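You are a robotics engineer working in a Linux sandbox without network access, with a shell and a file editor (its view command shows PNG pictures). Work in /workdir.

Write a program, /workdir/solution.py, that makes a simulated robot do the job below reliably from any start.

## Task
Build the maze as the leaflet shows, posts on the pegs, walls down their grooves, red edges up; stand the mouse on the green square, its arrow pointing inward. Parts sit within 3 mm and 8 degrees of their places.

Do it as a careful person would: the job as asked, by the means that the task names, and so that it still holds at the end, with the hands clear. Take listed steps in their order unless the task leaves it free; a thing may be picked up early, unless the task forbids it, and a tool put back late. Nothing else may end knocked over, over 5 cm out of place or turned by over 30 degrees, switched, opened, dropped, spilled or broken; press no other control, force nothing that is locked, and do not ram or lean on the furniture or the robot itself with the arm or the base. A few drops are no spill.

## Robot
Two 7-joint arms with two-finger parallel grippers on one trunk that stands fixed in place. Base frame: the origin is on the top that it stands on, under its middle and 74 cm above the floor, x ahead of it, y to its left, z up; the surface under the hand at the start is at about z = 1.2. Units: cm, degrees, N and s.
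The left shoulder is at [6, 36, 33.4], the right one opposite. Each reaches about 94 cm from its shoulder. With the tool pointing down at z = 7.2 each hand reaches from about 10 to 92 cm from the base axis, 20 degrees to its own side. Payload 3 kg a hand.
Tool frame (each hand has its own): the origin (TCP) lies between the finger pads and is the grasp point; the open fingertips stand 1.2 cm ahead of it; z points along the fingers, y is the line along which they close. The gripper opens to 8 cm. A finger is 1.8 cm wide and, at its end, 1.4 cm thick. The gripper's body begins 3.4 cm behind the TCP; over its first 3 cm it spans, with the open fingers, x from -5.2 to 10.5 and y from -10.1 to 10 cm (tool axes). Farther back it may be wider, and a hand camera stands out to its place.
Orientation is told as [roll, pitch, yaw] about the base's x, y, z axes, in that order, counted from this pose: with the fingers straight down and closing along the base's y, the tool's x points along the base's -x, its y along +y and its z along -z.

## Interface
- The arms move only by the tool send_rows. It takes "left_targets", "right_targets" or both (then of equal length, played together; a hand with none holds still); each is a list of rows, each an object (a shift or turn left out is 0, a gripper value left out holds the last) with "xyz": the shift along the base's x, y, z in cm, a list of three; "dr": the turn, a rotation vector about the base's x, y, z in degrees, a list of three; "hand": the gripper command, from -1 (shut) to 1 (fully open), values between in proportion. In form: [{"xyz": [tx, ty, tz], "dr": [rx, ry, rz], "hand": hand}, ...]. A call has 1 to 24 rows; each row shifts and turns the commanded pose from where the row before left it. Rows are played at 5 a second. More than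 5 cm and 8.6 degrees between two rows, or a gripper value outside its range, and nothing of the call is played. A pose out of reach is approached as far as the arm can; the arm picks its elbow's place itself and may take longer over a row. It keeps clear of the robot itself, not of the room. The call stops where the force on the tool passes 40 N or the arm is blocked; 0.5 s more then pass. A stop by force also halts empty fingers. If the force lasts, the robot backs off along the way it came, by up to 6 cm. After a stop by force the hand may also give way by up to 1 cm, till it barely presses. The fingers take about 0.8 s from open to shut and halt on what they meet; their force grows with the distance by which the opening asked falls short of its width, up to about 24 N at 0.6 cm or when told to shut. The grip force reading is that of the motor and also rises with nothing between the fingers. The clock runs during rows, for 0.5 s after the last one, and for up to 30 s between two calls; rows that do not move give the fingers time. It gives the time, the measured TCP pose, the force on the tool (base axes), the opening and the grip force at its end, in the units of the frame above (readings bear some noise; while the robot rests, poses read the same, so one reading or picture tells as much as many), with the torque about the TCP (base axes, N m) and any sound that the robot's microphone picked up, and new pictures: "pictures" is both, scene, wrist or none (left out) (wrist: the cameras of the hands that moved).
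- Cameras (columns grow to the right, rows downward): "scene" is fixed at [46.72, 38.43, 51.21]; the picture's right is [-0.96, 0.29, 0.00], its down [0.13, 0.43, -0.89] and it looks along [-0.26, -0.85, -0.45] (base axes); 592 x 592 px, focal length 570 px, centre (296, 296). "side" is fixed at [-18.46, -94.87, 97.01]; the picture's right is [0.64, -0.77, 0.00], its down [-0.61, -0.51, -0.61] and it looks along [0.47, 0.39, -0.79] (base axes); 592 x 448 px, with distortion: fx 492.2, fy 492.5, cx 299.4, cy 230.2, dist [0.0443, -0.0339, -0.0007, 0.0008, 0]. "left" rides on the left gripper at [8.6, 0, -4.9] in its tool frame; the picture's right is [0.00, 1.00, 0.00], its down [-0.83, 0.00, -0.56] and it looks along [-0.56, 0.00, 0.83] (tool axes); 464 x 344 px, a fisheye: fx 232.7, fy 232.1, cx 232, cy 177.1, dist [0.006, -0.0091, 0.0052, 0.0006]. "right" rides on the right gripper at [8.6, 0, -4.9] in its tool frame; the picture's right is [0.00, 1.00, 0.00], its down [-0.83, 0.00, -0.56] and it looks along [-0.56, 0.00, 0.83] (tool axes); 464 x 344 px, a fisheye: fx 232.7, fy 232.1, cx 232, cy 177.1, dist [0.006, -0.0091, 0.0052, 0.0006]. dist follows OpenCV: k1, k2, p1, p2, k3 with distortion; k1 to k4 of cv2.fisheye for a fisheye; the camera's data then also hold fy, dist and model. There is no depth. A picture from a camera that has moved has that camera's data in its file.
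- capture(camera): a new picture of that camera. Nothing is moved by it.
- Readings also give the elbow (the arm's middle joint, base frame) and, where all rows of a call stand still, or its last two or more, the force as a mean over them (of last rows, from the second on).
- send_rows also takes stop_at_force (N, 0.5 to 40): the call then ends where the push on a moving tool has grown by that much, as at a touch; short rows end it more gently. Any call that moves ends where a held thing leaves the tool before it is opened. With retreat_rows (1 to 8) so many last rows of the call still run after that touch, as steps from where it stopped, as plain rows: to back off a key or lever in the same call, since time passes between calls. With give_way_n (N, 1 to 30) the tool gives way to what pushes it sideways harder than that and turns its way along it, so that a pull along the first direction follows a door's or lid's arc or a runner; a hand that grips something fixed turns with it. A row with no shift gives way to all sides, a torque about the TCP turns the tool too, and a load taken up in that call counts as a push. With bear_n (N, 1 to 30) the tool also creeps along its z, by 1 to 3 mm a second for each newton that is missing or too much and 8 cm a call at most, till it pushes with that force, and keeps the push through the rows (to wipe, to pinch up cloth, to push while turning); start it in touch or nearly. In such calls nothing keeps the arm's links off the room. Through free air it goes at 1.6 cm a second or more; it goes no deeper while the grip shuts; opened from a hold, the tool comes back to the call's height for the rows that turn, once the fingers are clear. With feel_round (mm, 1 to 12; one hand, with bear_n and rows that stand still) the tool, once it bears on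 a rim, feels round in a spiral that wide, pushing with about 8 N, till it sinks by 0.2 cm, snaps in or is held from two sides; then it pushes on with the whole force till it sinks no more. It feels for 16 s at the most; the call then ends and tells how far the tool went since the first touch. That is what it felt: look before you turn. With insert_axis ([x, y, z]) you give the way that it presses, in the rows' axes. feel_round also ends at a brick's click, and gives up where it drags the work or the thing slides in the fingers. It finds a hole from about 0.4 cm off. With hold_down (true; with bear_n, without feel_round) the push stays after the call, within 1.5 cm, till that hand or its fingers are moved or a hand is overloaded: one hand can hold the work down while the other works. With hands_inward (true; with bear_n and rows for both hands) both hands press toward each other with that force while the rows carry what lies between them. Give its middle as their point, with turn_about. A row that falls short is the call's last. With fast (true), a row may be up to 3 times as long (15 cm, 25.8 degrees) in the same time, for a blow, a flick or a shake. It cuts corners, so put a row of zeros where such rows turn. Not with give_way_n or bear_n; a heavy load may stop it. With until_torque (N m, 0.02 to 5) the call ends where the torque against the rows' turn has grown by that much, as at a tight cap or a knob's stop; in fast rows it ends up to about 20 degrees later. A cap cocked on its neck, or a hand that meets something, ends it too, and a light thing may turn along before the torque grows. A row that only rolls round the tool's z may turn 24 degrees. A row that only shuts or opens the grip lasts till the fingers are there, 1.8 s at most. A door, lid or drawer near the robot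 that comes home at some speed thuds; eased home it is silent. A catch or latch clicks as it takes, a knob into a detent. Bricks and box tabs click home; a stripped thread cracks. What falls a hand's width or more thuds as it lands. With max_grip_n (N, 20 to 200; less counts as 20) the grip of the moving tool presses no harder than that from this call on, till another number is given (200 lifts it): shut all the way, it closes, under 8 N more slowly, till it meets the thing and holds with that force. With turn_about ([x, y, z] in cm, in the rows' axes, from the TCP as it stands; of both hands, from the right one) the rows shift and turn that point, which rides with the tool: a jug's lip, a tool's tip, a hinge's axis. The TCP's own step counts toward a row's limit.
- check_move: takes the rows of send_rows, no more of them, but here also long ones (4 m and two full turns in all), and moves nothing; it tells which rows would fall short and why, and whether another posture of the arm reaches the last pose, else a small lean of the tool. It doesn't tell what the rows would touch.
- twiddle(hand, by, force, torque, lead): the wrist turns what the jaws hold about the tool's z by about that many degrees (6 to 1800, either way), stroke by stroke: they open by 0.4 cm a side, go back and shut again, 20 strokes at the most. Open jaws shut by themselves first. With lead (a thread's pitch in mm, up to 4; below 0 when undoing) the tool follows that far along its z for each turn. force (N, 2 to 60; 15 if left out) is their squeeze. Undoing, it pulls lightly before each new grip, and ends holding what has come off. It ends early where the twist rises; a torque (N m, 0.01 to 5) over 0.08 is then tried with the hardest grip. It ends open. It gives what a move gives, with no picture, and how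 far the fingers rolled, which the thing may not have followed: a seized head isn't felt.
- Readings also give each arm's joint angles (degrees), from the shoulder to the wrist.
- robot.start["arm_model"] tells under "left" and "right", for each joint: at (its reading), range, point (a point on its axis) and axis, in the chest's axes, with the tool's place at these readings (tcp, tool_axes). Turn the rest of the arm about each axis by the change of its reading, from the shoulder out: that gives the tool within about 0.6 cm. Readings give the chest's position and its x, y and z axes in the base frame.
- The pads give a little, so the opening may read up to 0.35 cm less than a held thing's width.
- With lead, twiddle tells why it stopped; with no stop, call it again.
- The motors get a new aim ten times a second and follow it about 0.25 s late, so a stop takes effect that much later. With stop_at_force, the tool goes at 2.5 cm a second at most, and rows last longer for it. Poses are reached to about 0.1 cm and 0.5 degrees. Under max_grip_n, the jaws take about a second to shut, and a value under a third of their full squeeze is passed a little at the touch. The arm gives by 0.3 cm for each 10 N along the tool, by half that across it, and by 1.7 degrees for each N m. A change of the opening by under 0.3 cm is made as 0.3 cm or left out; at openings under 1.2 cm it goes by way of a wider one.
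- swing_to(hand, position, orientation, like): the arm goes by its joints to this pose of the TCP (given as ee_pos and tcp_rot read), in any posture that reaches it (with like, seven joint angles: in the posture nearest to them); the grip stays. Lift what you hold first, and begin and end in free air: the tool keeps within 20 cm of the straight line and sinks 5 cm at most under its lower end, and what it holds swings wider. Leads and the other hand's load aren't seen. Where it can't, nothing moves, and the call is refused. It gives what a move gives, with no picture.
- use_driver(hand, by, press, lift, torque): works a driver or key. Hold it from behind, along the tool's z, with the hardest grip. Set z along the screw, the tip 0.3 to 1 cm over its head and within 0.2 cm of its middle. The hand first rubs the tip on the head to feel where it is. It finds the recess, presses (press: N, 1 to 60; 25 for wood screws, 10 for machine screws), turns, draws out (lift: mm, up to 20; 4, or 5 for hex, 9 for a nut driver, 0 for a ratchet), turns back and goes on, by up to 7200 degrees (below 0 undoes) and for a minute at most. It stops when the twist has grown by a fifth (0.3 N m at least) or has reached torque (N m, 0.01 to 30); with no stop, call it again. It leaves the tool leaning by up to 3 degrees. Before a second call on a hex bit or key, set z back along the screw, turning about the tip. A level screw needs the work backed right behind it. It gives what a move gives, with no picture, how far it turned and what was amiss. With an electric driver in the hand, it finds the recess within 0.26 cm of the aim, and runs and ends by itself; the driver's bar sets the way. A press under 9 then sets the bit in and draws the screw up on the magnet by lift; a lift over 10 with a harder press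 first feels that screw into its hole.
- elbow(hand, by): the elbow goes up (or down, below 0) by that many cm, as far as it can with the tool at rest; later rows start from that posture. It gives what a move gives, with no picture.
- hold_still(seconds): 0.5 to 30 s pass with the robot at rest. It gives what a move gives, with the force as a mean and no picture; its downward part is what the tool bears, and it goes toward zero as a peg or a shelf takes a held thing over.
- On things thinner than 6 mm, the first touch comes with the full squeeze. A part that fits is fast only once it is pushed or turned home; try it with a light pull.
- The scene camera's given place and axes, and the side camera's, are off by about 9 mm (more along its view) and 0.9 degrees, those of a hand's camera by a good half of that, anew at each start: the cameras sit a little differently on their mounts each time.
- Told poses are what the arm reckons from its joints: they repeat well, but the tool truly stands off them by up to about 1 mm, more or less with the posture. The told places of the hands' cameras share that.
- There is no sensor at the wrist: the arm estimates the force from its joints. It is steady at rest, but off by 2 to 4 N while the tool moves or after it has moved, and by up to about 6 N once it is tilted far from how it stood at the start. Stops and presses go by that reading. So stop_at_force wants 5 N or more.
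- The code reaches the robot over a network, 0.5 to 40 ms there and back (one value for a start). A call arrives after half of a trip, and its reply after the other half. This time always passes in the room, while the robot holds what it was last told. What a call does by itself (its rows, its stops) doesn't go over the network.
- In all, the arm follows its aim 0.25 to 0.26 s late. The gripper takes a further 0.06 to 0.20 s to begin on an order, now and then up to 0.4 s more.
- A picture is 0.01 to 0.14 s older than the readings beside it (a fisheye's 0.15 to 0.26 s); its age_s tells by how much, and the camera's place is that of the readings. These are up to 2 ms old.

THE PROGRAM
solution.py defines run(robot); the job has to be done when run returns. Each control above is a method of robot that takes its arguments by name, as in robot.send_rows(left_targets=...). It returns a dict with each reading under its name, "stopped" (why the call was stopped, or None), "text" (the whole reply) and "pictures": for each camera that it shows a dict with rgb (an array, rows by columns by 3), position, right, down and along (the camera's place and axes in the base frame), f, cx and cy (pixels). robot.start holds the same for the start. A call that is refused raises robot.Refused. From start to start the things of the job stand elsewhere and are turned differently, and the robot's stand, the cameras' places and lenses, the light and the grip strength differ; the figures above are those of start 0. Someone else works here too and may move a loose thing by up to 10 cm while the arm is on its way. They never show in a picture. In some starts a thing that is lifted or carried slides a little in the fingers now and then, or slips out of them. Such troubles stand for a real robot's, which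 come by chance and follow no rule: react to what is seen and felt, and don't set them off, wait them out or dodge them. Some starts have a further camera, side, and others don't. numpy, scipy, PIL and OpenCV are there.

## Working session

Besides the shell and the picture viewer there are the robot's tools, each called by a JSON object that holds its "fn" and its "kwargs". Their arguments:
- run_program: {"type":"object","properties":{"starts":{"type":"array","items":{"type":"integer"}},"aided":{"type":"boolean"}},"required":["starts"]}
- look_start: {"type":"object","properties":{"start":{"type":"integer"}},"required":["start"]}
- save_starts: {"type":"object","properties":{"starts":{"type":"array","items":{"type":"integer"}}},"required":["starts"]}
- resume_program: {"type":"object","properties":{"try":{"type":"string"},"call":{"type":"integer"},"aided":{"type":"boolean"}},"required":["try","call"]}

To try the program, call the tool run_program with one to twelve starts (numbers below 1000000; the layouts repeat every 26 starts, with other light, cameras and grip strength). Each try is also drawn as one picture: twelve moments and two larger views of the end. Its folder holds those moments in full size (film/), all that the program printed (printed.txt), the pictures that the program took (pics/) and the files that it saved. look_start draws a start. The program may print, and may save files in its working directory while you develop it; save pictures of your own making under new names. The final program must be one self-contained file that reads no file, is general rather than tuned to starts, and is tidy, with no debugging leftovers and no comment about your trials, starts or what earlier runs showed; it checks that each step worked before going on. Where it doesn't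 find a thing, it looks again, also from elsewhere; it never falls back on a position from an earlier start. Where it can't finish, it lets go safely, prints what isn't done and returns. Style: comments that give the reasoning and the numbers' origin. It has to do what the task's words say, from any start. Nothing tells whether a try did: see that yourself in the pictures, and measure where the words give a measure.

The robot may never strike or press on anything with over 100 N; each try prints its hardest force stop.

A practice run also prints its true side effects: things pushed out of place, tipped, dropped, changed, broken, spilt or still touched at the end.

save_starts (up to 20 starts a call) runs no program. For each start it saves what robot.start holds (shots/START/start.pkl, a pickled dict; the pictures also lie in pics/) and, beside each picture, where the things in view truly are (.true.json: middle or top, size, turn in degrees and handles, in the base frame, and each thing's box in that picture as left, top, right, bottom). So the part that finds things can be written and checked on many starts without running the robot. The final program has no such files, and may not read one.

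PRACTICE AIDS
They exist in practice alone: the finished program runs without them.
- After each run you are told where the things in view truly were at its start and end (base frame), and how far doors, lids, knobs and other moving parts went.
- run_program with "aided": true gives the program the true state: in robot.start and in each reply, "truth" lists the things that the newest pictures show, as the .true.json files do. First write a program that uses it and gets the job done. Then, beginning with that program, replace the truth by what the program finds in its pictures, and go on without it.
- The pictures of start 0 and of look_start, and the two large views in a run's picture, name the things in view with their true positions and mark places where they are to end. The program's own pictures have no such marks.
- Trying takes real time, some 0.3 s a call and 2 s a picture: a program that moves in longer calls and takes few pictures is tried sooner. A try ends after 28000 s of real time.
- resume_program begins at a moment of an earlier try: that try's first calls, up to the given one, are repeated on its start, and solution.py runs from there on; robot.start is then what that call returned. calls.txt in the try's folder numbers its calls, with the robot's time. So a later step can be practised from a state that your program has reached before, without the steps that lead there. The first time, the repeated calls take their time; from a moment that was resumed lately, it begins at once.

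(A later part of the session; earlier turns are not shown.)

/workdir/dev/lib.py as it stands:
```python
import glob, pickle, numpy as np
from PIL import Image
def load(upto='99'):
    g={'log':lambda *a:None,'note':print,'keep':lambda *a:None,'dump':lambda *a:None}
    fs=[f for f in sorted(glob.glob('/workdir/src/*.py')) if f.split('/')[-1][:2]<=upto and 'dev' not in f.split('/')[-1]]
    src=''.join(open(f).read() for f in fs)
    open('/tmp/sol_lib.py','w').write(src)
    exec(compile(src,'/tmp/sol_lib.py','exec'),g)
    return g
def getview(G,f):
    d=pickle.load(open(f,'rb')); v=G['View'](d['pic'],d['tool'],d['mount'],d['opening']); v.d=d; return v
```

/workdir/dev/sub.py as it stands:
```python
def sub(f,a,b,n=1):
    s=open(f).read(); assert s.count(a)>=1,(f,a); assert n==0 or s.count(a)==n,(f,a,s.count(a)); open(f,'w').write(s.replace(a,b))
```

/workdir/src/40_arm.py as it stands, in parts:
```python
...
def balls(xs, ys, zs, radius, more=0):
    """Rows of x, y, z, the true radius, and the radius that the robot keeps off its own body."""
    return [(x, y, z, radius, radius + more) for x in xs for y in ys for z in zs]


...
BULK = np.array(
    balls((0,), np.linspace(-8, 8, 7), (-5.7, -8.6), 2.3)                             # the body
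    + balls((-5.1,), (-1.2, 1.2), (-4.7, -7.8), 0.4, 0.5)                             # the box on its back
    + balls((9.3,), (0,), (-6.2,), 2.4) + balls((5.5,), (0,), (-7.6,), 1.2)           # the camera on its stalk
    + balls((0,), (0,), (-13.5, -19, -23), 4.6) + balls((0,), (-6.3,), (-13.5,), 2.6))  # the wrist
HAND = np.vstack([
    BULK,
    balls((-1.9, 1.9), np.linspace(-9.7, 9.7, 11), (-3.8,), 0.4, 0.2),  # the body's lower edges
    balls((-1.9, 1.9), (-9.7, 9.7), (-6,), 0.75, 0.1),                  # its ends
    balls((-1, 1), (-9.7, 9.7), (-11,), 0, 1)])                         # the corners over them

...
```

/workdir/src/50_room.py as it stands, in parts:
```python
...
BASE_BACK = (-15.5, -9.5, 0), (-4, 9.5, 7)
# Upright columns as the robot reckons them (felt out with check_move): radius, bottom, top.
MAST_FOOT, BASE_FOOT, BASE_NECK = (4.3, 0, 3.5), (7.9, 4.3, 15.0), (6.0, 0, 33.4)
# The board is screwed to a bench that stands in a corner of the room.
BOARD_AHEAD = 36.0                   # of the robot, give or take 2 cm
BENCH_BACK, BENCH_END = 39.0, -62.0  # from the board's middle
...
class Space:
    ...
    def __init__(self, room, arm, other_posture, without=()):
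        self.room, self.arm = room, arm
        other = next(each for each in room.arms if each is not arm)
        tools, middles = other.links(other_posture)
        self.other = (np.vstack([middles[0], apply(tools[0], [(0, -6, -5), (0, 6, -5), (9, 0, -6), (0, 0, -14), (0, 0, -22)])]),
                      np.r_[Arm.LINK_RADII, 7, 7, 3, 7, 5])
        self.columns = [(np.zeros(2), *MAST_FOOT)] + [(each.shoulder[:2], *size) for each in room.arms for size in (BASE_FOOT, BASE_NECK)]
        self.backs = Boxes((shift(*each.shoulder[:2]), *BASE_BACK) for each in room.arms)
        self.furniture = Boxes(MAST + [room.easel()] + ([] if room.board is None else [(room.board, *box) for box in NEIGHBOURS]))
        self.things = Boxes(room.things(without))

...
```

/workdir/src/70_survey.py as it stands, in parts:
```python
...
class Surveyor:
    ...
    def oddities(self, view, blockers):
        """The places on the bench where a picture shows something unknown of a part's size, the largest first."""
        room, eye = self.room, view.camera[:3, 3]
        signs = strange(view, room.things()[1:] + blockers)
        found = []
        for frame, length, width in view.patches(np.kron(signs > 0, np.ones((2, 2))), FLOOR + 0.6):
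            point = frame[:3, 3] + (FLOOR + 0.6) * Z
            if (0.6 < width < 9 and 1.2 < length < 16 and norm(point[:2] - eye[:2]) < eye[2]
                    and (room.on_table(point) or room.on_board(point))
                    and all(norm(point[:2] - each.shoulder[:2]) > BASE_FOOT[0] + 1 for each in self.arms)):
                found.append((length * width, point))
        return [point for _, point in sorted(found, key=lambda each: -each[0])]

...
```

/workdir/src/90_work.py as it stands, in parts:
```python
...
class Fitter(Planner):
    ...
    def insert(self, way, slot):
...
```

```bash
cd /workdir; cat src/90_work.py; cat dev/dry.py; cat dev/brief.sh; cat dev/sub.py
```

```text
# ---------------------------------------------------------------------------
# Taking parts up and putting them in
# ---------------------------------------------------------------------------

ENTRY = {'post': PEG[1], 'wall': HEIGHT, 'mouse': 0.0}  # how high a part's foot is where it meets its peg or grooves
PROBES = [(0, 0), (0, 0), (0, 0.1), (0, -0.1), (0.1, 0), (-0.1, 0)]  # a tongue has about this much play in its groove


class Fitter(Planner):

    def __init__(self, robot):
        super().__init__(robot)
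        self.heading = None  # (arm, the tool's pose that it is on its way to)

    def head_for(self, way):
        self.heading = way.arm, way.end
        self.go(way.arm, way.postures)

    def lower(self, arm, tool, height, force):
        """Straight down till the tool is this high over a pose, or is stopped by this force."""
        return arm.move(shift(z=tool[2, 3] + height - arm.tool[2, 3]) @ arm.tool, 0.15, stop_at_force=force)

    def let_go(self, arm, frame):
        """Releases the held part, which is then at frame."""
        held, arm.held = arm.held, None
        part = Loose(held.kind, frame)
        self.room.loose.append(part)
        arm.jaws(held.width + SLACK)
        arm.rise(arm.tool[2, 3] + HOVER - 1)
        return part

    # -- taking up --

    def find_again(self, arm, part):
        """A close look at a part and what is round it; someone may have moved it."""
        view = arm.look()
        self.observe(arm, view)
        if part in self.room.loose:
            blockers = self.room.blockers(arm) + self.room.things([part])[1:]
            frame, share = (fit_standing(view, part.kind, part.frame, self.room.blockers(arm)) if part.standing else
                            fit_fallen([view], part.kind, part.frame, blockers, 0.1))
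            note('again', untwist(inv(part.frame) @ frame).round(2), round(share, 2)) #DEV
            if share > (0.5 if part.standing else 0.3):
                part.frame, part.seen_from = frame, norm(frame[:3, 3] - view.camera[:3, 3])
                return
            self.lose(part)
        raise Failed(f'a {part.kind} is no longer where it was')

    def fetch(self, move):
        arm, part, grip = move.fetch.arm, move.part, move.grip
        part.escapes += 1
        self.calibrate(arm)
        arm.jaws(grip.opening)
        self.head_for(move.fetch)
        self.find_again(arm, part)
        frame = nearest_alike(part.kind, part.frame, move.fetch.frame)
        tool, halfway, hover = (frame @ pose(place=height * grip.out) @ grip.coming for height in (0, HOVER / 2, HOVER))
        if apart(frame, move.fetch.frame) > 1.5 or angle_between(frame, move.fetch.frame) > 12:
            raise Failed(f'the {part.kind} has been moved')
        if self.space(arm).descent([tool, halfway], hand_balls(grip.opening), 0.05)[0] == np.inf or not arm.can_reach(tool):
            raise Failed(f'the {part.kind} cannot be taken as planned')
        try:
            # The fingertips may just touch the floor beside a flat part.
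            if not arm.move(halfway) or not arm.move(tool, 0.5, stop_at_force=8) and arm.tool[2, 3] > tool[2, 3] + 0.25:
                raise Failed(f'the fingers met something on their way down to a {part.kind}')
            arm.jaws(0)
            if grip.skewed and arm.opening > grip.width + 0.25:
                # The far end of a wall is kept from swinging round until the wall is drawn out.
                arm.move(pose(place=3 * np.sign(grip.base[0, 3]) * frame[:3, :3] @ grip.back) @ arm.tool, 0.5, stop_at_force=15)
                arm.jaws(0)
            if abs(arm.opening - grip.width) > 0.4:
                arm.jaws(grip.opening)
                raise Failed(f'the fingers did not close on the {part.kind}')
            self.room.loose.remove(part)
            arm.held = Held(grip, arm.opening)
        finally:
            arm.move(hover, 1.5)
        arm.rise(FLOOR + HEIGHT + 1.5 + tool[2, 3] - apply(frame, CLOUD[part.kind])[:, 2].min())

    def sight_held(self, arm, view):
        """Reads from a picture how a part sits in an arm's fingers by now; tells whether it shows."""
        held = arm.held
        frame, share, slid = fit_held(view, held, arm.tool)
        if share > 0.35:
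            held.frame = frame
            held.expected = frame if slid else held.expected
        return share > 0.35

    # -- putting in --

    def aim(self, arm, place, height, short):
        """Brings the held part to this height over a place on the board; returns the tool's pose that seats it.

        Part and board are measured in one picture, so the errors of arm and camera cancel."""
        for _ in range(3):
            view = arm.look()
            if not self.sight_held(arm, view):
                raise Failed(f'the {arm.held.kind} does not show in the fingers as it should')
            board = self.sight_board(arm, view, near=place)
            tool = (self.room.board if board is None else board) @ place @ inv(arm.held.frame)
            steady = apart(tool, arm.tool) < 0.4 and angle_between(tool, arm.tool) < 2.5
            line = [shift(z=each) @ tool for each in (short, HOVER / 2)]
            if not steady and self.space(arm).descent(line, hand_balls(arm.held.width + SLACK), 0)[0] == np.inf:
                self.heading = None
                raise Failed(f'the {arm.held.kind} has slid too far in the fingers')
            arm.move(shift(z=height + 1.2 * (not steady)) @ tool)
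            if steady:
                return tool
        raise Failed(f'the {arm.held.kind} does not keep still')

    def engage(self, arm, place, short):
        """Gets the held post on its peg or wall into its grooves; returns the tool's pose that seats it."""
        kind, entry = arm.held.kind, ENTRY[arm.held.kind]
        for probe in PROBES:
            tool = self.aim(arm, place, entry + 0.5, short)
            arm.settle(shift(z=entry + 0.3) @ tool @ arm.held.frame @ shift(*probe) @ inv(arm.held.frame))
            if kind == 'mouse':
                return tool
            # Feeling round presses with 8 N, which would swivel a wall that is held off its middle.
            if not self.lower(arm, tool, entry - 0.5, 6) and abs(arm.held.grip.base[0, 3]) < 0.5:
                note('blocked', (arm.tool[:3, 3] - tool[:3, 3]).round(3)) #DEV
                arm.play_rows([{}], bear_n=8, feel_round=3, insert_axis=[0, 0, -1])
                note('FEEL', (arm.tool[:3, 3] - tool[:3, 3]).round(3)) #DEV
            seated = tool @ arm.held.frame
            self.sight_held(arm, arm.look())
            off = untwist(inv(seated) @ arm.tool @ arm.held.frame)
            note('engaged?', off.round(2)) #DEV
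            if off[2] < entry - 0.3 and norm(off[3:]) < 2.5:
                return seated @ inv(arm.held.frame)
            arm.rise(arm.tool[2, 3] + 2.5)
        raise Failed(f'the {kind} does not go in')

    def insert(self, way, slot):
        arm, place = way.arm, inv(self.room.board) @ way.frame
        self.head_for(way)
        tool = self.engage(arm, place, way.short)
        if arm.tool[2, 3] > tool[2, 3] + way.short + 0.4:
            self.lower(arm, tool, way.short + 0.3, 12)
        if not way.short:
            self.lower(arm, tool, -0.2, 7)
        note('seated', (arm.tool[:3, 3] - tool[:3, 3]).round(3)) #DEV
        felt = arm.tool[2, 3] < tool[2, 3] + 0.15
        self.confirm(arm, self.let_go(arm, self.room.board @ place), slot, felt)

    def confirm(self, arm, part, slot, felt):
        """Measures how a released part sits in its slot. It counts as built with 0.05 cm and
        3 degrees to spare on the task's limits; otherwise it stays a loose part.

        Pegs and grooves leave a part free only to sit high, and a wall also to slant. A picture
        from above tells that poorly, so if the hand has felt the part at its seat, this is tried first."""
        view = arm.look()
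        place = nearest_alike(part.kind, seat(slot), inv(self.room.board) @ part.frame)
        board = self.sight_board(arm, view, near=place)
        there = (self.room.board if board is None else board) @ place
        free = [(0, (0.4, 0.4, 0.02, 0.1, 0.1, 5))]
        seated = [(0, (0.08, 0.05, 0.02, 0.3, 0.3, 1.5))]
        high = [(height, (0.08, 0.05, 0.4, 1, 3, 1.5)) for height in np.linspace(0, HEIGHT, 7)]
        for guesses in [free] if part.kind == 'mouse' else [seated, high] if felt else [high]:
            frame, share = max((fit([view], TOP_EDGES[part.kind], there @ shift(z=height), spread, (6, 4, 3, 2, 2))
                                for height, spread in guesses), key=lambda result: result[1])
            off = untwist(inv(there) @ frame)
            note('result', slot, off.round(2), round(share, 2), felt) #DEV
            if share > 0.45 and norm(off[:3]) < 0.25 and norm(off[3:]) < 5:
                self.room.loose.remove(part)
                self.room.built.append(slot)
                return
        if share > 0.45:
            part.frame = self.room.board @ place @ twist(off)
        else:
            self.lose(part)

    def touch_down(self, way, force):
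        """Sets the shut fingers on a part."""
        way.arm.jaws(0)
        self.head_for(way)
        if not way.arm.move(shift(z=0.8) @ way.end, 1.0, stop_at_force=8):
            raise Failed('the fingers met something on their way down')
        self.lower(way.arm, way.end, -0.6, force)

    def press_home(self, part, slot):
        """Presses on a part where it is highest, which also tells its height; the mouse is only looked at again."""
        part.presses += 1
        reach = 2.5 * (part.kind == 'wall' and abs(part.frame[2, 0]) > 0.02) * np.sign(part.frame[2, 0])
        top = apply(part.frame, (reach, 0, TALL[part.kind]))
        top[2] = max(top[2], FLOOR + HEIGHT)
        way = self.touch(part, top).fetch
        if way and part.kind != 'mouse':
            home = shift(z=FLOOR + HEIGHT - top[2]) @ way.end
            self.touch_down(way, 8)
            self.lower(way.arm, home, -0.3, 15)
            felt = way.arm.tool[2, 3] < home[2, 3] + 0.2
            way.arm.rise(way.end[2, 3] + HOVER - 2)
            return self.confirm(way.arm, part, slot, felt)
        # Seen from its side, a wall does show its height.
        facing = yaw_of(part.frame) + np.array([90, -90, 60, -60, 120, -120])
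        options = [(cost + self.handicap(arm), arm, postures) for arm in self.arms
                   for cost, _, postures in self.outlooks(arm, part.middle, 24, facing, (34,))]
        for _, arm, postures in sorted(options, key=lambda option: option[0])[:1]:
            self.calibrate(arm)
            self.go(arm, postures)
            self.confirm(arm, part, slot, False)

    # -- putting right --

    def drag(self, move):
        """Draws a part along under the fingertips. 0.1 cm past the touch they press with about 3 N more."""
        arm, part = move.fetch.arm, move.part
        self.touch_down(move.fetch, 6)
        self.lose(part)
        arm.move(pose(place=move.drag - 0.1 * Z) @ arm.tool, 0.4, stop_at_force=15)

    def set_down(self, way):
        arm = way.arm
        self.head_for(way)
        view = arm.look()
        self.sight_held(arm, view)
        self.observe(arm, view)
        if Boxes(self.room.things()).distance(apply(way.frame, CLOUD[arm.held.kind][::5])).min() < 0.5:
            raise Failed('the spot is no longer free')
        tool = way.frame @ inv(arm.held.frame)
        arm.move(shift(z=1.5) @ tool, 1.0, stop_at_force=8)
        self.lower(arm, tool, -0.3, 5)
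        note('set down', (arm.tool[:3, 3] - tool[:3, 3]).round(3)) #DEV
        self.let_go(arm, way.frame)

    def hand_over(self, giver, grip, gives, takes):
        """The other hand takes the giver's part by its top."""
        taker = self.other(giver)
        self.heading = giver, giver.links(gives)[0][0]
        taker.jaws(grip.opening + 1)
        self.go(giver, gives)
        self.travel(taker, takes)
        try:
            for back in (6, 3):
                tool = giver.tool @ giver.held.frame @ shift(z=back) @ grip.holding
                if not taker.can_reach(tool) or not taker.move(tool, 1.5, stop_at_force=8):
                    raise Failed('the hands cannot meet')
                view = taker.look()
                giver.read(taker.reading)
                self.sight_held(giver, view)
            tool = giver.tool @ giver.held.frame @ grip.holding
            if hands_apart((giver.tool, giver.opening), (tool, taker.opening)) < 0 or not taker.move(tool, 0.5, stop_at_force=8):
                raise Failed('the hands are in each other\'s way')
            taker.jaws(0)
            if abs(taker.opening - grip.width) > 0.4:
                taker.jaws(grip.opening + 1)
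                raise Failed(f'the other hand did not close on the {grip.kind}')
            width, giver.held, taker.held = giver.held.width, None, Held(grip, taker.opening)
            giver.jaws(width + SLACK)
        finally:
            leaving = giver if taker.held else taker
            leaving.move(leaving.tool @ shift(z=-STAND_OFF), 1.5)

    def put_away(self, arm, slot):
        """Gets a held part a step nearer to standing upright on a free spot."""
        held = arm.held
        way = self.staging(arm, np.eye(4), slot) if held.frame[2, 2] < -0.4 else None
        if not way and held.offers < 3 and held.kind != 'mouse':
            held.offers += 1
            self.calibrate(self.other(arm))
            meeting = self.meeting(arm)
            if meeting:
                return self.hand_over(arm, *meeting)
        way = way or self.staging(arm, laid_flat(held.kind, inv(held.grip.base) @ held.grip.holding @ held.frame), slot)
        if not way:
            raise Failed(f'there is no free spot for the {held.kind}')
        self.set_down(way)


# ---------------------------------------------------------------------------
# The job
# ---------------------------------------------------------------------------

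class Builder(Fitter):

    def clear_hands(self):
        """Up into free air, wherever a step has left them."""
        for arm in self.arms:
            arm.rise(ALOFT + 0.5)

    def step(self, slot):
        """Does the next thing that filling a slot calls for."""
        room = self.room
        self.heading = None
        self.clear_hands()
        for arm in self.arms:
            if arm.held:
                note('PUT AWAY', arm.side, arm.held.kind) #DEV
                return self.put_away(arm, slot)
        if self.hints:
            return self.search()
        for part in room.loose:
            if part.kind == slot[0] and part.frame[2, 2] > 0.95 and apart(part.frame, room.board @ seat(slot)) < 0.5 and part.presses < 2:
                return self.press_home(part, slot)
        move = next((move for move in self.moves(slot) if move.part), None)
        if move is None:
            # Nothing seems possible: look again, and give what went wrong before another chance.
            note('NO PLAN', [(part.kind, part.middle.round(1)) for part in room.loose]) #DEV
            room.mishaps.clear()
            for part in [part for part in room.loose if part.kind == slot[0]]:
                self.lose(part)
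            self.hints.append(room.board[:3, 3])
            raise Stuck(f'no {slot[0]} is within reach')
        note('PLAN', slot, move.fetch.arm.side, move.part.kind, move.part.middle.round(1), move.grip.name if move.grip else ('DRAG', move.drag), round(move.cost, 2), 'direct short %.1f' % move.bring.short if move.bring else 'relay') #DEV
        if move.grip is None:
            return self.drag(move)
        self.fetch(move)
        if move.bring:
            self.insert(move.bring, slot)

    def fill(self, slot):
        dead_ends = 0
        for _ in range(40):
            try:
                self.step(slot)
            except Slipped as loss:
                note('LOSS', loss, untwist(loss.frame).round(1)) #DEV
                self.hints.append(loss.frame[:3, 3])
            except Stuck:
                dead_ends += 1
                if dead_ends > 2:
                    raise
            except Failed as fault:
                note('FAULT', fault) #DEV
                if self.heading:
                    self.room.mishaps.append(self.heading)
            if slot in self.room.built:
                return
        raise Failed(f'the {slot[0]} would not go in')

    def build(self):
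        arm = self.locate_board()
        self.calibrate(arm)
        self.locate_leaflet(arm)
        self.search()
        for step in LEAFLET:
            for slot in self.order(step):
                self.fill(slot)

    def retire(self):
        """Leaves the hands empty and clear."""
        for arm in self.arms:
            with contextlib.suppress(Failed):
                if arm.held:
                    arm.move(shift(z=-arm.tool[2, 3]) @ arm.tool, 0.5, stop_at_force=6)
                    self.let_go(arm, arm.tool @ arm.held.frame)
                self.clear_hands()
                self.park(arm)


def run(robot):
    builder = Builder(robot)
    try:
        builder.build()
    except Failed as fault:
        undone = [slot for step in LEAFLET for slot in step if slot not in builder.room.built]
        print(f'Not finished: {fault}. Still to be put in:', ', '.join(f'{kind} at {places}' for kind, *places in undone))
    builder.retire()
import sys; sys.path.insert(0,'dev')
from feas import *
LEAF={}
try: LEAF=eval(open('dev/leaf.txt').read())
except Exception: pass
def setup(i):
    P=world(i); room=P.room
    last=[P.arms[0]]; P.last=last; P.handicap=lambda arm: 0.3*(arm is not last[0])
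    for arm in P.arms: arm.reading=dict(arm.reading); arm.reading[arm.side+'_joint angles']=list(room.parked(arm))
    if i in LEAF: room.leaflet=room.board@flat(*LEAF[i])
    else:
        ys=[(inv(room.board)@p.frame)[1,3] for p in room.loose if (inv(room.board)@p.frame)[0,3]>17]
        room.leaflet=room.board@shift(18,min([0]+[y-25 for y in ys if y>0])+max([0]+[y+25 for y in ys if y<0]))
    return P
if __name__=='__main__':
  for i in map(int,sys.argv[1:]):
    P=setup(i); room=P.room; t0=time.time(); n=0
    try:
      for step in LEAFLET:
        for slot in P.order(step):
            for k in range(5):
                c=next((m for m in P.moves(slot) if m.part),None)
                if c is None: raise Failed('none')
                n+=1; arm=P.last[0]=c.fetch.arm
                room.loose.remove(c.part); to=None
                if not c.bring:
                    arm.held=Held(c.grip,c.grip.width); to=P.staging(arm,np.eye(4),slot); arm.held=None
                    room.loose.append(Loose(c.part.kind,to.frame))
                if c.cost>5.5 or not c.bring or slot[0]=="mouse" and c.cost>1.6: print(i,slot,arm.side,c.part.kind,c.part.frame[:2,3].round(1),c.grip.name,'%.1f'%c.cost,'direct short %.1f'%c.bring.short if c.bring else 'relay %s'%to.frame[:2,3].round(),flush=True)
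                if c.bring: room.built.append(slot); break
            else: raise Failed('loop')
    except Failed as e: print(i,slot,'FAILED',e,[(p.kind,p.frame[:2,3].round(1)) for p in room.loose if p.kind==slot[0]])
    print(i,'carries',n,'cpu %.0f'%(time.time()-t0),flush=True)
#!/bin/bash
grep -n "PLAN\|SLID\|blocked\|FAULT\|LOSS\|SLIP\|check_move\|gone\|DEV\|fallen\|PUT AWAY\|meeting$3" $1/log.txt | sed 's/  # //; s/  */ /g; s/\.0\b//g; s/, /,/g' | cut -c1-${2:-150}
def sub(f,a,b,n=1):
    s=open(f).read(); assert s.count(a)>=1,(f,a); assert n==0 or s.count(a)==n,(f,a,s.count(a)); open(f,'w').write(s.replace(a,b))
```

```bash
cd /workdir; cat dev/t25.py; echo ------; cat dev/t24.py; echo -----; cat dev/t19.py; echo ----; cat dev/feas.py
```

```text
from t21 import *
D=[d for d in data() if d[7]=='nopost' and d[4]<15]
names=np.array(['body']*14+['back']*4+['cam','stalk']+['wrist']*4+['edge']*22+['end']*4+['corner']*4+['finger']*48)
P=np.array([apply(tool_at(d,d[6]),hand_balls(d[1])[:,:3]) for d in D]); R=hand_balls(2)[:,4]
cl=['back','cam','wrist','edge','end','corner','finger','body']
def gaps(v):
    cx,cy,rad,bot,top=v[:5]; r=R.copy()
    for n,x in zip(cl,v[5:]): r[names==n]+=x
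    ac,ov=norm(P[...,:2]-BASE-(cx,cy))-rad,np.maximum(P[...,2]-top,bot-P[...,2])
    return np.where(ov>0,np.hypot(np.maximum(ac,0),ov),ac)-r-2
v0=np.r_[0,0,7.9,4.3,15,np.zeros(8)]
for v in (v0,least_squares(lambda v:np.r_[gaps(v).min(1)/0.15,(v-v0)/np.r_[[2]*5,[0.4]*4,0.01,[0.4]*3]],v0,loss='cauchy').x):
    print(v.round(2)); g=gaps(v); m=g.min(1); k=g.argmin(1); print(np.percentile(m,[0,2,10,25,50,75,90,98,100]).round(2))
    p=P[np.arange(len(P)),k]; az=np.degrees(np.arctan2(*(p[:,:2]-BASE).T[::-1]))
    print(' '.join('%d:%d:%.1f'%(a,((az>=a)&(az<a+15)).sum(),np.median(m[(az>=a)&(az<a+15)])) for a in range(-150,100,15) if ((az>=a)&(az<a+15)).any()))
    print(' '.join('%s:%.1f'%(n,np.median(m[names[k]==n])) for n in cl if (names[k]==n).any()))
------
import sys,re; sys.path.insert(0,'dev')
from lib import *
G=load('60'); globals().update(G)
for run in sys.argv[1:]:
    out=[]; last=None
    L=open(run+'/log.txt').read().split('\n')
    for l in L:
        if 'adjust' in l: b=[float(x) for x in l.split('[')[1].split(']')[0].split()]; board=flat(b[0],b[1],b[5])
        m=re.search(r'view v(\d+)',l)
        if m: last=m.group(1)
        m=re.search(r"result (\('wall.*\)\)) \[",l)
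        if m:
            slot=eval(m.group(1)); v=getview(G,f'{run}/v{last}.pkl')
            fr,sh=fit([v],TOP_EDGES['wall'],board@seat(slot),(0.08,0.1,0.02,.3,.3,1.5),(6,4,3,2,2))
            tr,due=v.trace(TOP_EDGES['wall'],fr,2); ms=v.misses(tr,inv(v.camera)@fr); side=np.abs(tr[0][:,1])>0.45
            out.append('%.2fpx/%.3f/%.2f'%(-np.median(ms[side]),-np.median(ms[side])/v.scale(fr@shift(z=3.6)),sh))
    print(run,*out[:22])
-----
import sys; sys.path.insert(0,'dev')
from dry import *
G['note']=lambda *a:None
rng=np.random.default_rng(int(sys.argv[1]))
ALL=[s for st in LEAFLET for s in st]
for n in range(int(sys.argv[2])):
    i=rng.integers(26); P=setup(i); room=P.room
    k=rng.integers(15); room.built=ALL[:k]; slot=ALL[k]; kind=slot[0]
    for s in ALL[:k+1]:
        c=[p for p in room.loose if p.kind==s[0]]
        if c: room.loose.remove(c[rng.integers(len(c))])
    B=Boxes(room.things()[1:]+room.blockers())
    while True:
        p=apply(room.board,(rng.uniform(-24,15),rng.uniform(-32,32),0))
        f=laid_flat(kind,flat(p[0],p[1],rng.uniform(0,360))@turn('x',90),room.floor(p))
        pts=apply(f,CLOUD[kind][::3])
        if B.distance(pts).min()>0 and len({room.on_board(q) for q in pts[::20]})==1: break
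    part=Loose(kind,f); room.loose.append(part); t=time.time()
    m=P.pick([part]); out=f'{i} k{k} {kind} board={room.on_board(part.middle)} {part.middle.round()} '
    if m.part:
        arm=m.fetch.arm; out+=f'{arm.side} {m.grip.name} {m.cost:.1f} takers {len(taking_grips(m.grip))} t{time.time()-t:.0f} '; t=time.time()
        room.loose.remove(part); arm.held=Held(m.grip,m.grip.width)
        r=P.meeting(arm)
        if r:
            T=arm.links(r[1])[0][0]; T2=P.other(arm).links(r[2][:1])[0][0]
            out+=f'meet {r[0].name} at {T[:3,3].round()} tilts {np.degrees(np.arccos(-T[2,2])):.0f} {np.degrees(np.arccos(-T2[2,2])):.0f} t{time.time()-t:.0f}'
        else: out+='NO MEETING'
    else:
        t1=time.time(); m=P.dragging(part); out+=f'NO PICK t{t1-t:.0f}; drag {m.drag.round(1) if m.part else None} {m.cost:.1f} t{time.time()-t1:.0f}'
    print(out,flush=True)
----
import sys; sys.path.insert(0,'dev')
from lib import *; from truth import *
import time
G=load('80'); globals().update(G)
class Rb:
    def hold_still(self,seconds): return self.start
    def capture(self,camera): return self.start
def world(i):
    r=Rb(); r.start=pickle.load(open(f'shots/{i}/start.pkl','rb'))
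    P=Planner(r); room=P.room
    room.board=flat(36.45,YC[i]+0.4,0); room.leaflet=room.board@shift(18,1)
    room.loose=[Loose(k,flat(x,y,a+(90 if k=='mouse' else 0))) for k,x,y,a in things(i)]
    return P
def G2(kind,level):
    out=[]
    tilts=[(0,12,24,-10),(0,12,24,36,48,60,-10,-22),(0,20,40,55,-15,-25)][level]
    offs=[0] if kind!='wall' else [(0,1.8,-1.8),(0,1.8,-1.8,3,-3,3.9,-3.9),(0,3.3,-3.3)][level]
    mis=[(0,0)] if level<2 else [(r,y) for r in (0,15,-15,26,-26) for y in (0,20,-20,40,-40,60,-60)]
    for t in tilts:
        for o in offs:
            for r,y in mis:
                out.append((abs(t)/40+abs(o)/4+abs(r)/15+abs(y)/20,(t,o,r,y),shift(o,0,2.8+max(t-40,0)/100 if kind!='mouse' else 2.35)@turn('z',y)@turn('x',r)@turn('y',t)@DOWN))
    return sorted(out,key=lambda g:g[0])
WID={'post':1.6,'wall':1.0,'mouse':2.6}
def best(P,kind,frame,level,without,lifts=(0,3,6.5),op=1.0):
    b=(np.inf,)
    for arm in P.arms:
        if norm(frame[:2,3]-arm.shoulder[:2])>100: continue
        sp=P.space(arm,without)
        for c,name,g in G2(kind,level):
            if c>b[0]: break
            for fl in {'post':(0,90,180,270),'wall':(0,180),'mouse':(0,90,180,270)}[kind]:
                shape=np.vstack([HAND,finger_balls((4.6 if kind=='mouse' and fl in (0,180) else WID[kind])+op+(abs(name[3])/20+abs(name[2])/20))])
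                t=frame@(shift(-1.47) if kind=='mouse' else np.eye(4))@turn('z',fl)@g
                cc,Q=sp.descent([shift(z=h)@t for h in lifts],shape)
                if cc+c<b[0]: b=(round(float(cc+c),2),arm.side,name,fl,Q[0].round().astype(int).tolist())
    return b
if __name__=='__main__':
    t0=time.time()
    for i in map(int,sys.argv[1:]):
        P=world(i); room=P.room
        todo=list(room.loose)
        for level in (0,0,0,1,1,2,2):
            for p in list(todo):
                b=best(P,p.kind,p.frame,level,p)
                if b[0]<np.inf:
                    todo.remove(p); room.loose.remove(p)
                    if level>0: print(i,p.kind,p.frame[:2,3],round(yaw_of(p.frame)),'level',level,b,flush=True)
        for p in todo: print(i,p.kind,p.frame[:2,3],round(yaw_of(p.frame)),'INFEASIBLE',flush=True)
    print(time.time()-t0)
```

```bash
cd /workdir; export OMP_NUM_THREADS=1; cat dev/t21.py | head -40; cd dev; (cd ..; timeout 300 python dev/t25.py)
```

```text
import sys,re; sys.path.insert(0,'dev')
from lib import *
G=load('50'); globals().update(G)
names=np.array(['edge']*22+['end']*4+['body']*14+['back']*4+['cam','stalk']+['wrist']*4+['finger']*48)
BASE=np.array([6.,36.])
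def data():
    out=[]
    for f in glob.glob('runs/021_start*/probe.txt'):
        for l in open(f):
            side,op,R,az,z,r0,q,text=eval(l)
            m=re.search(r"\(row (\d+): ([^;]*); short by ([\d.]+) cm",text)
            if not m: out.append((side,op,np.array(R),az,z,r0,r0-2.35,'free')); continue
            k=int(m.group(1))
            if k==1 or 'body' not in m.group(2): continue
            r=r0+3.4-0.25*(k-1)+float(m.group(3))
            out.append((side,op,np.array(R),az,z,r0,r,'nopost' if 'no clear posture' in text else 'other'))
    return out
def tool_at(d,r): return pose(d[2],np.r_[BASE+r*np.array([np.cos(d[3]),np.sin(d[3])]),d[4]])
if __name__=='__main__':
    D=data(); print(len(D),{k:sum(d[7]==k for d in D) for k in ('free','nopost','other')})
    rows=[]
    for d in D:
        if d[7]!='nopost': continue
        sh=hand_balls(d[1]); p=apply(tool_at(d,d[6]),sh[:,:3]); gs=[]
        for rad,top in (BASE_FOOT,BASE_NECK):
            ac,ov=norm(p[:,:2]-BASE)-rad,p[:,2]-top
            gs.append(np.where(ov>0,np.hypot(np.maximum(ac,0),ov),ac)-sh[:,3]-2)
        g=np.min(gs,0); k=g.argmin()
        rows.append((names[k],g[k],norm(p[k,:2]-BASE)-sh[k,3],p[k,2],np.degrees(np.arctan2(*(p[k,:2]-BASE)[::-1])),d[1],d[0]))
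    for n in dict.fromkeys(names):
        print(n)
        for z0,z1 in ((-9,3),(3,6),(6,9),(9,12),(12,15),(15,18),(18,22),(22,40)):
            g=np.array([r[1] for r in rows if r[0]==n and z0<=r[3]<z1])
            if len(g): print('   z',z0,z1,len(g),np.percentile(g,[0,25,50,75,100]).round(1))
[ 0.   0.   7.9  4.3 15.   0.   0.   0.   0.   0.   0.   0.   0. ]
[-2.21 -1.7  -1.1  -0.51 -0.2   0.02  0.15  1.04  2.42]
-150:1:1.6 -120:1:-0.4 -105:11:-0.1 -90:33:-0.2 -75:76:-0.1 -60:110:-0.0 -45:52:-0.1 -30:35:-0.3 -15:8:0.2 0:8:-0.4 15:2:-1.1 30:21:-0.5 45:11:-1.7 60:20:-1.3 75:5:-1.6 90:1:-2.2
back:-0.1 cam:-0.2 wrist:0.1 edge:-0.3 end:-0.1 corner:-0.4 finger:-0.0
[ 0.38 -0.65  7.05  4.53 14.21  0.06  0.1   0.34 -0.18 -0.   -0.44  0.08
  0.7 ]
[-0.86 -0.68 -0.25 -0.1   0.    0.12  0.43  1.24  3.03]
-150:2:2.7 -120:1:0.1 -105:11:-0.1 -90:31:-0.0 -75:84:0.0 -60:117:-0.0 -45:46:0.0 -30:34:0.0 -15:2:-0.1 0:8:0.1 15:2:-0.1 30:23:0.4 45:13:-0.1 60:13:0.1 75:8:0.0 90:1:-0.3
back:0.0 cam:-0.0 wrist:0.0 edge:0.0 end:0.0 corner:0.2 finger:-0.0 body:0.0
```

```bash
cd /workdir; export OMP_NUM_THREADS=1; cat > /tmp/e1.py <<'EOF'
import sys; sys.path.insert(0,'dev')
from sub import sub
f='src/40_arm.py'
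sub(f,"balls((0,), np.linspace(-8, 8, 7), (-5.7, -8.6), 2.3)                             # the body","balls((0,), np.linspace(-8, 8, 7), (-5.7, -8.6), 2.3, 0.6)                        # the body")
sub(f,"+ balls((0,), (0,), (-13.5, -19, -23), 4.6) + balls((0,), (-6.3,), (-13.5,), 2.6))  # the wrist","+ balls((0,), (0,), (-13.5, -19, -23), 4.6, 0.3)                                  # the wrist\n    + balls((0,), (-6.3,), (-13.5,), 2.6, 0.3))")
sub(f,"(-3.8,), 0.4, 0.2),  # the body's lower edges","(-3.8,), 0.4),  # the body's lower edges")
sub(f,"(-6,), 0.75, 0.1),                  # its ends","(-6,), 0.75, 0.2),        # its ends")
sub(f,"(-11,), 0, 1)])                         # the corners over them","(-11,), 0, 0.6)])             # the corners over them")
f='src/50_room.py'
sub(f,"""# Upright columns as the robot reckons them (felt out with check_move): radius, bottom, top.
MAST_FOOT, BASE_FOOT, BASE_NECK = (4.3, 0, 3.5), (7.9, 4.3, 15.0), (6.0, 0, 33.4)
""","""# Upright columns as the robot reckons them (felt out with check_move): radius, bottom, top.
MAST_FOOT, BASE_FOOT, BASE_NECK = (4.3, 0, 3.5), (7.15, 4.5, 14.2), (6.0, 0, 33.4)
FOOT_ASIDE = (0.4, 0.65)  # a base's foot lies this far ahead of its axis and toward the mast
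""")
sub(f,"""        self.columns = [(np.zeros(2), *MAST_FOOT)] + [(each.shoulder[:2], *size) for each in room.arms for size in (BASE_FOOT, BASE_NECK)]
""","""        axes = [each.shoulder[:2] for each in room.arms]
        self.columns = ([(np.zeros(2), *MAST_FOOT)] + [(axis, *BASE_NECK) for axis in axes]
                        + [(axis + FOOT_ASIDE * np.sign(axis * (1, -1)), *BASE_FOOT) for axis in axes])
""")
f='src/70_survey.py'
sub(f,"> BASE_FOOT[0] + 1 for","> BASE_FOOT[0] + 1.8 for")
EOF
python /tmp/e1.py; cat dev/lib.py; (timeout 560 python dev/dry.py 16 19 2 > /tmp/d1.txt 2>&1 &) ; timeout 560 python dev/dry.py 23 13 14 11; cat /tmp/d1.txt
```

```text
import glob, pickle, numpy as np
from PIL import Image
def load(upto='99'):
    g={'log':lambda *a:None,'note':print,'keep':lambda *a:None,'dump':lambda *a:None}
    fs=[f for f in sorted(glob.glob('/workdir/src/*.py')) if f.split('/')[-1][:2]<=upto and 'dev' not in f.split('/')[-1]]
    src=''.join(open(f).read() for f in fs)
    open('/tmp/sol_lib.py','w').write(src)
    exec(compile(src,'/tmp/sol_lib.py','exec'),g)
    return g
def getview(G,f):
    d=pickle.load(open(f,'rb')); v=G['View'](d['pic'],d['tool'],d['mount'],d['opening']); v.d=d; return v
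23 ('post', (2, 2)) left post [10.3 -4.7] ([1.1, 0.0, 2.9], [0.0, 1.0, 0.0], 48, 0, 0) 2.6 relay [44. 49.]
23 ('wall', (2, 0), (3, 0)) right wall [ 8.4 21. ] ([-1.8, 0.0, 2.8], [0.0, 1.0, 0.0], -22, 0, 47) 4.0 relay [ 44. -47.]
23 ('mouse', (0.5, 0.5)) left mouse [ 11.4 -18.6] ([-1.5, 0.0, 2.2], [1.0, -0.0, 0.0], -10, 0, 0) 3.5 direct short 0.0
23 carries 18 cpu 54
13 ('post', (1, 2)) right post [8.8 7.2] ([0.0, 0.0, 2.8], [0.0, 1.0, 0.0], -22, 0, -22) 3.1 relay [20. 21.]
13 ('wall', (3, 0), (4, 0)) right wall [10.6 14.1] ([3.9, 0.0, 3.0], [0.0, 1.0, 0.0], 60, 0, 0) 6.5 direct short 2.0
13 carries 17 cpu 39
14 ('post', (3, 2)) right post [ 11.  -25.2] ([0.0, 0.0, 3.0], [0.0, 1.0, 0.0], 60, 0, -26) 5.1 relay [ 36. -87.]
14 ('wall', (1, 0), (2, 0)) right wall [11.1  4.1] ([3.9, 0.0, 3.0], [0.0, 1.0, 0.0], 60, 0, 0) 7.6 direct short 2.0
14 ('mouse', (0.5, 0.5)) right mouse [ 15.8 -59.7] ([-1.5, 0.0, 2.2], [-1.0, 0.0, 0.0], -10, 0, 0) 4.0 direct short 0.0
14 carries 17 cpu 33
11 ('post', (2, 2)) right post [ 16.9 -30.7] ([1.1, 0.0, 3.0], [0.0, 1.0, 0.0], 60, 0, 0) 3.3 relay [ 28. -47.]
11 ('wall', (2, 0), (3, 0)) right wall [16.6 28.5] ([-3.0, 0.0, 2.8], [0.0, 1.0, 0.0], -22, 0, 16) 3.7 relay [36. 37.]
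11 carries 18 cpu 59
16 ('post', (2, 2)) left post [12.3 -3.7] ([0.0, 0.0, 2.8], [0.0, 1.0, 0.0], -22, 0, -9) 2.7 relay [32. 37.]
16 ('wall', (1, 0), (2, 0)) left wall [ 6.5 15.3] ([3.9, 0.0, 3.0], [0.0, 1.0, 0.0], 60, 0, 0) 6.7 direct short 2.0
16 ('wall', (2, 0), (3, 0)) left wall [16.8 35. ] ([4.4, 0.0, 3.0], [0.0, 1.0, 0.0], 60, 0, -31) 6.4 relay [44. 49.]
16 carries 18 cpu 77
19 ('wall', (2, 0), (3, 0)) left wall [ 18.8 -31.9] ([-1.8, 0.0, 2.8], [0.0, 1.0, 0.0], -22, 0, -25) 4.5 relay [36. 15.]
19 ('wall', (2, 0), (3, 0)) right wall [36.4 15.4] ([3.9, 0.0, 3.0], [0.0, 1.0, 0.0], 60, 0, 0) 7.0 direct short 2.0
19 ('wall', (3, 0), (4, 0)) right wall [51.3 -1.1] ([3.0, 0.0, 2.8], [0.0, 1.0, 0.0], 36, 0, 0) 5.8 direct short 1.4
19 ('wall', (1, 0), (2, 0)) right wall [4.  6.9] ([3.6, 0.0, 2.9], [0.0, 1.0, 0.0], 48, 0, 0) 6.0 direct short 2.0
19 ('mouse', (0.5, 0.5)) right mouse [ 12.5 -59.1] ([-1.5, 0.0, 2.3], [-1.0, 0.0, 0.0], 12, 0, 0) 2.7 direct short 0.0
19 carries 17 cpu 38
2 ('post', (2, 2)) left post [ 10.8 -22. ] ([0.0, 0.0, 2.8], [0.0, 1.0, 0.0], -22, 0, 0) 1.9 relay [32. 15.]
2 ('post', (1, 2)) left post [10.6 -3.2] ([0.0, 0.0, 3.0], [0.0, 1.0, 0.0], 60, 0, 0) 2.6 relay [32. 15.]
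2 ('wall', (2, 0), (3, 0)) right wall [ 17.3 -31.3] ([4.4, 0.0, 2.9], [0.0, 1.0, 0.0], 48, 0, 3) 4.1 relay [36. 15.]
2 ('wall', (2, 0), (3, 0)) right wall [36.4 15.4] ([3.9, 0.0, 3.0], [0.0, 1.0, 0.0], 60, 0, 0) 6.7 direct short 2.0
```

```bash
cd /workdir; cat /tmp/d1.txt | tail -4; tail -25 runs/020_start42/log.txt | cut -c1-260; cat runs/020_start42/printed.txt | tail -5
```

```text
2 ('post', (1, 2)) left post [10.6 -3.2] ([0.0, 0.0, 3.0], [0.0, 1.0, 0.0], 60, 0, 0) 2.6 relay [32. 15.]
2 ('wall', (2, 0), (3, 0)) right wall [ 17.3 -31.3] ([4.4, 0.0, 2.9], [0.0, 1.0, 0.0], 48, 0, 3) 4.1 relay [36. 15.]
2 ('wall', (2, 0), (3, 0)) right wall [36.4 15.4] ([3.9, 0.0, 3.0], [0.0, 1.0, 0.0], 60, 0, 0) 6.7 direct short 2.0
2 ('wall', (1, 0), (2, 0)) right wall [ 13. -48.] ([0.0, 0.0, 2.9], [0.0, 1.0, 0.0], 48, 11, -34) 5.2 relay [44. 19.]
  # REFUSED swing right [20.0, 69.0, 68.0, 125.0, 32.0, -30.0, 72.0] [19.0, 75.0, 69.0, 123.0, 25.0, -30.0, 79.0] [16.3 29.1  9.9] [  8.  56. -65.] 2
  # REFUSED swing right [20.0, 69.0, 68.0, 125.0, 32.0, -30.0, 72.0] [20.0, 72.0, 68.0, 124.0, 29.0, -30.0, 75.0] [15.8 28.3 10.1] [ 11.  53. -61.] 1
  # REFUSED swing right [20.0, 69.0, 68.0, 125.0, 32.0, -30.0, 72.0] [20.0, 71.0, 68.0, 125.0, 30.0, -30.0, 74.0] [15.6 27.8 10.1] [ 12.  52. -59.] 0
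  # check_move: right hand would fall short: row 1 (row 1: the arm would meet the robot's body; short by 0.4 cm and 2.0 degrees; no clear posture reaches the last pose from here; it does with the tool turned by [-5.0, 8.0, 12.0] degrees about the base axes) [2
  # REFUSED swing right [20.0, 69.0, 68.0, 125.0, 32.0, -30.0, 72.0] [17.0, 84.0, 73.0, 119.0, 25.0, -31.0, 75.0] [17.3 30.5  9.5] [  0.  60. -76.] 3
  # REFUSED swing right [20.0, 69.0, 68.0, 125.0, 32.0, -30.0, 72.0] [19.0, 77.0, 70.0, 122.0, 29.0, -30.0, 74.0] [16.1 29.   9.9] [  8.  56. -65.] 2
  # REFUSED swing right [20.0, 69.0, 68.0, 125.0, 32.0, -30.0, 72.0] [20.0, 73.0, 69.0, 124.0, 30.0, -30.0, 73.0] [15.7 28.2 10.1] [ 11.  53. -60.] 1
  # REFUSED swing right [20.0, 69.0, 68.0, 125.0, 32.0, -30.0, 72.0] [20.0, 71.0, 69.0, 125.0, 31.0, -30.0, 72.0] [15.5 27.8 10.1] [ 12.  52. -58.] 0
  # check_move: right hand would fall short: row 1 (row 1: the arm would meet the robot's body; short by 0.4 cm and 1.0 degrees; no clear posture reaches the last pose from here; it does with the tool turned by [-5.0, 8.0, 12.0] degrees about the base axes) [2
  # FAULT no clear way for the right arm
  # PLAN ('wall', (2, 0), (3, 0)) right wall [16.7 33.4  1.8] ([3.9, 0.0, 2.8], [0.0, 1.0, 0.0], 24, -25, 16) 10.91 relay
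    2218.1 r rows [15.44, 27.3, 10.18] [13.9, 51.0, -56.4] F[-0.6, -3.1, 0.8] w3.33 g0.1 j[20, 70, 68, 126, 32, -30, 72] 
    2222.0 r swing(0) [34.11, 32.41, 18.57] [47.6, -58.0, 64.7] F[-3.6, -5.0, -0.2] w3.33 g0.0 j[3, 80, 73, 105, -7, 11, -57] 
    2226.2 r swing(0) [17.8, 29.7, 9.14] [-27.4, 21.6, -72.8] F[-2.2, 0.7, 1.0] w3.33 g0.1 j[17, 78, 69, 98, -45, 51, -200] 
  # view v121 cpu 769
  #   seen wall [16.79 33.29 -0.  ] 103.8 0.91
  # again [-0.  0. -0. -0. -0. -0.] 0.91
    2228.2 r rows [17.88, 29.7, 5.88] [-27.5, 21.7, -70.9] F[-2.0, 0.6, 1.0] w3.33 g0.0 j[19, 80, 67, 95, -46, 51, -204] 
    2230.2 r rows [18.02, 29.6, 2.7] [-27.4, 21.7, -70.9] F[-2.4, 0.0, 1.6] w3.33 g0.0 j[20, 83, 65, 94, -47, 49, -205] 
    2231.1 r rows [17.91, 29.58, 2.68] [-26.7, 21.7, -71.0] F[-4.6, -4.2, 3.6] w1.89 g26.0 j[20, 82, 65, 94, -47, 48, -204] 
    2232.8 r rows [17.89, 29.59, 2.71] [-26.0, 21.5, -71.5] F[-0.6, -0.8, 1.5] w3.29 g0.0 j[20, 82, 64, 95, -48, 47, -203] 
  # FAULT the fingers did not close on the wall
    2234.3 r rows [18.01, 29.58, 9.29] [-27.1, 21.4, -70.9] F[-3.1, -1.0, -0.8] w3.29 g0.1 j[17, 77, 69, 97, -44, 52, -202] 
    2237.2 r swing(0) [41.46, 16.42, 23.19] [-7.1, -14.2, 176.6] F[-1.4, 1.6, 0.4] w3.29 g0.0 j[7, 32, 52, 104, -11, 56, -115] 
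    2241.1 r swing(0) [47.35, -43.25, 49.71] [0.1, 0.1, 0.1] F[0.4, -0.6, 0.3] w3.29 g0.0 j[-11, -25, 0, 120, 0, 85, -10] 
Not finished: the wall would not go in. Still to be put in: wall at [(2, 0), (3, 0)], mouse at [(0.5, 0.5)]
```

```bash
cd /workdir; grep -n " l " runs/020_start42/log.txt | tail -5 | cut -c1-220; ls runs/020_start42 | grep -v pkl; cat runs/020_start42/printed.txt | tail -12 | cut -c1-300; tail -3 /tmp/d1.txt
```

```text
2149:    2154.4 l rows [18.08, 30.14, 9.66] [1.6, 59.9, -76.8] F[1.3, 0.9, -2.9] w2.1 g0.0 j[-38, 39, 76, 164, -51, 91, 23] 
2153:    2155.1 l rows [18.08, 30.15, 9.7] [1.6, 59.9, -76.8] F[1.2, 1.1, -3.1] w2.1 g0.1 j[-38, 39, 77, 164, -51, 91, 23] 
2160:    2155.9 l rows [18.03, 30.22, 9.73] [0.7, 60.0, -77.1] F[1.6, 0.9, -3.2] w2.1 g0.1 j[-38, 39, 76, 164, -51, 92, 23] 
2166:    2177.0 l swing(0) [30.99, 51.05, 17.59] [0.0, 57.2, -11.4] F[1.7, 1.5, -1.8] w2.1 g0.0 j[-55, 7, 39, 142, -26, 88, -11] 
2167:    2179.6 l swing(3) [20.49, 75.33, 49.69] [0.2, 0.0, 24.7] F[1.1, -0.7, -0.4] w2.1 g0.0 j[-67, -25, -2, 120, -1, 85, -44] 
calls.txt
film
film.png
log.txt
pics
printed.txt
solution.py
watchdog.txt
Not finished: the wall would not go in. Still to be put in: wall at [(2, 0), (3, 0)], mouse at [(0.5, 0.5)]
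2 ('wall', (1, 0), (2, 0)) right wall [ 13. -48.] ([0.0, 0.0, 2.9], [0.0, 1.0, 0.0], 48, 11, -34) 5.2 relay [44. 19.]
2 ('mouse', (0.5, 0.5)) right mouse [ 10.6 -61.8] ([-1.5, 0.0, 2.1], [1.0, -0.0, 0.0], 0, 0, 0) 3.3 direct short 0.0
2 carries 20 cpu 99
```

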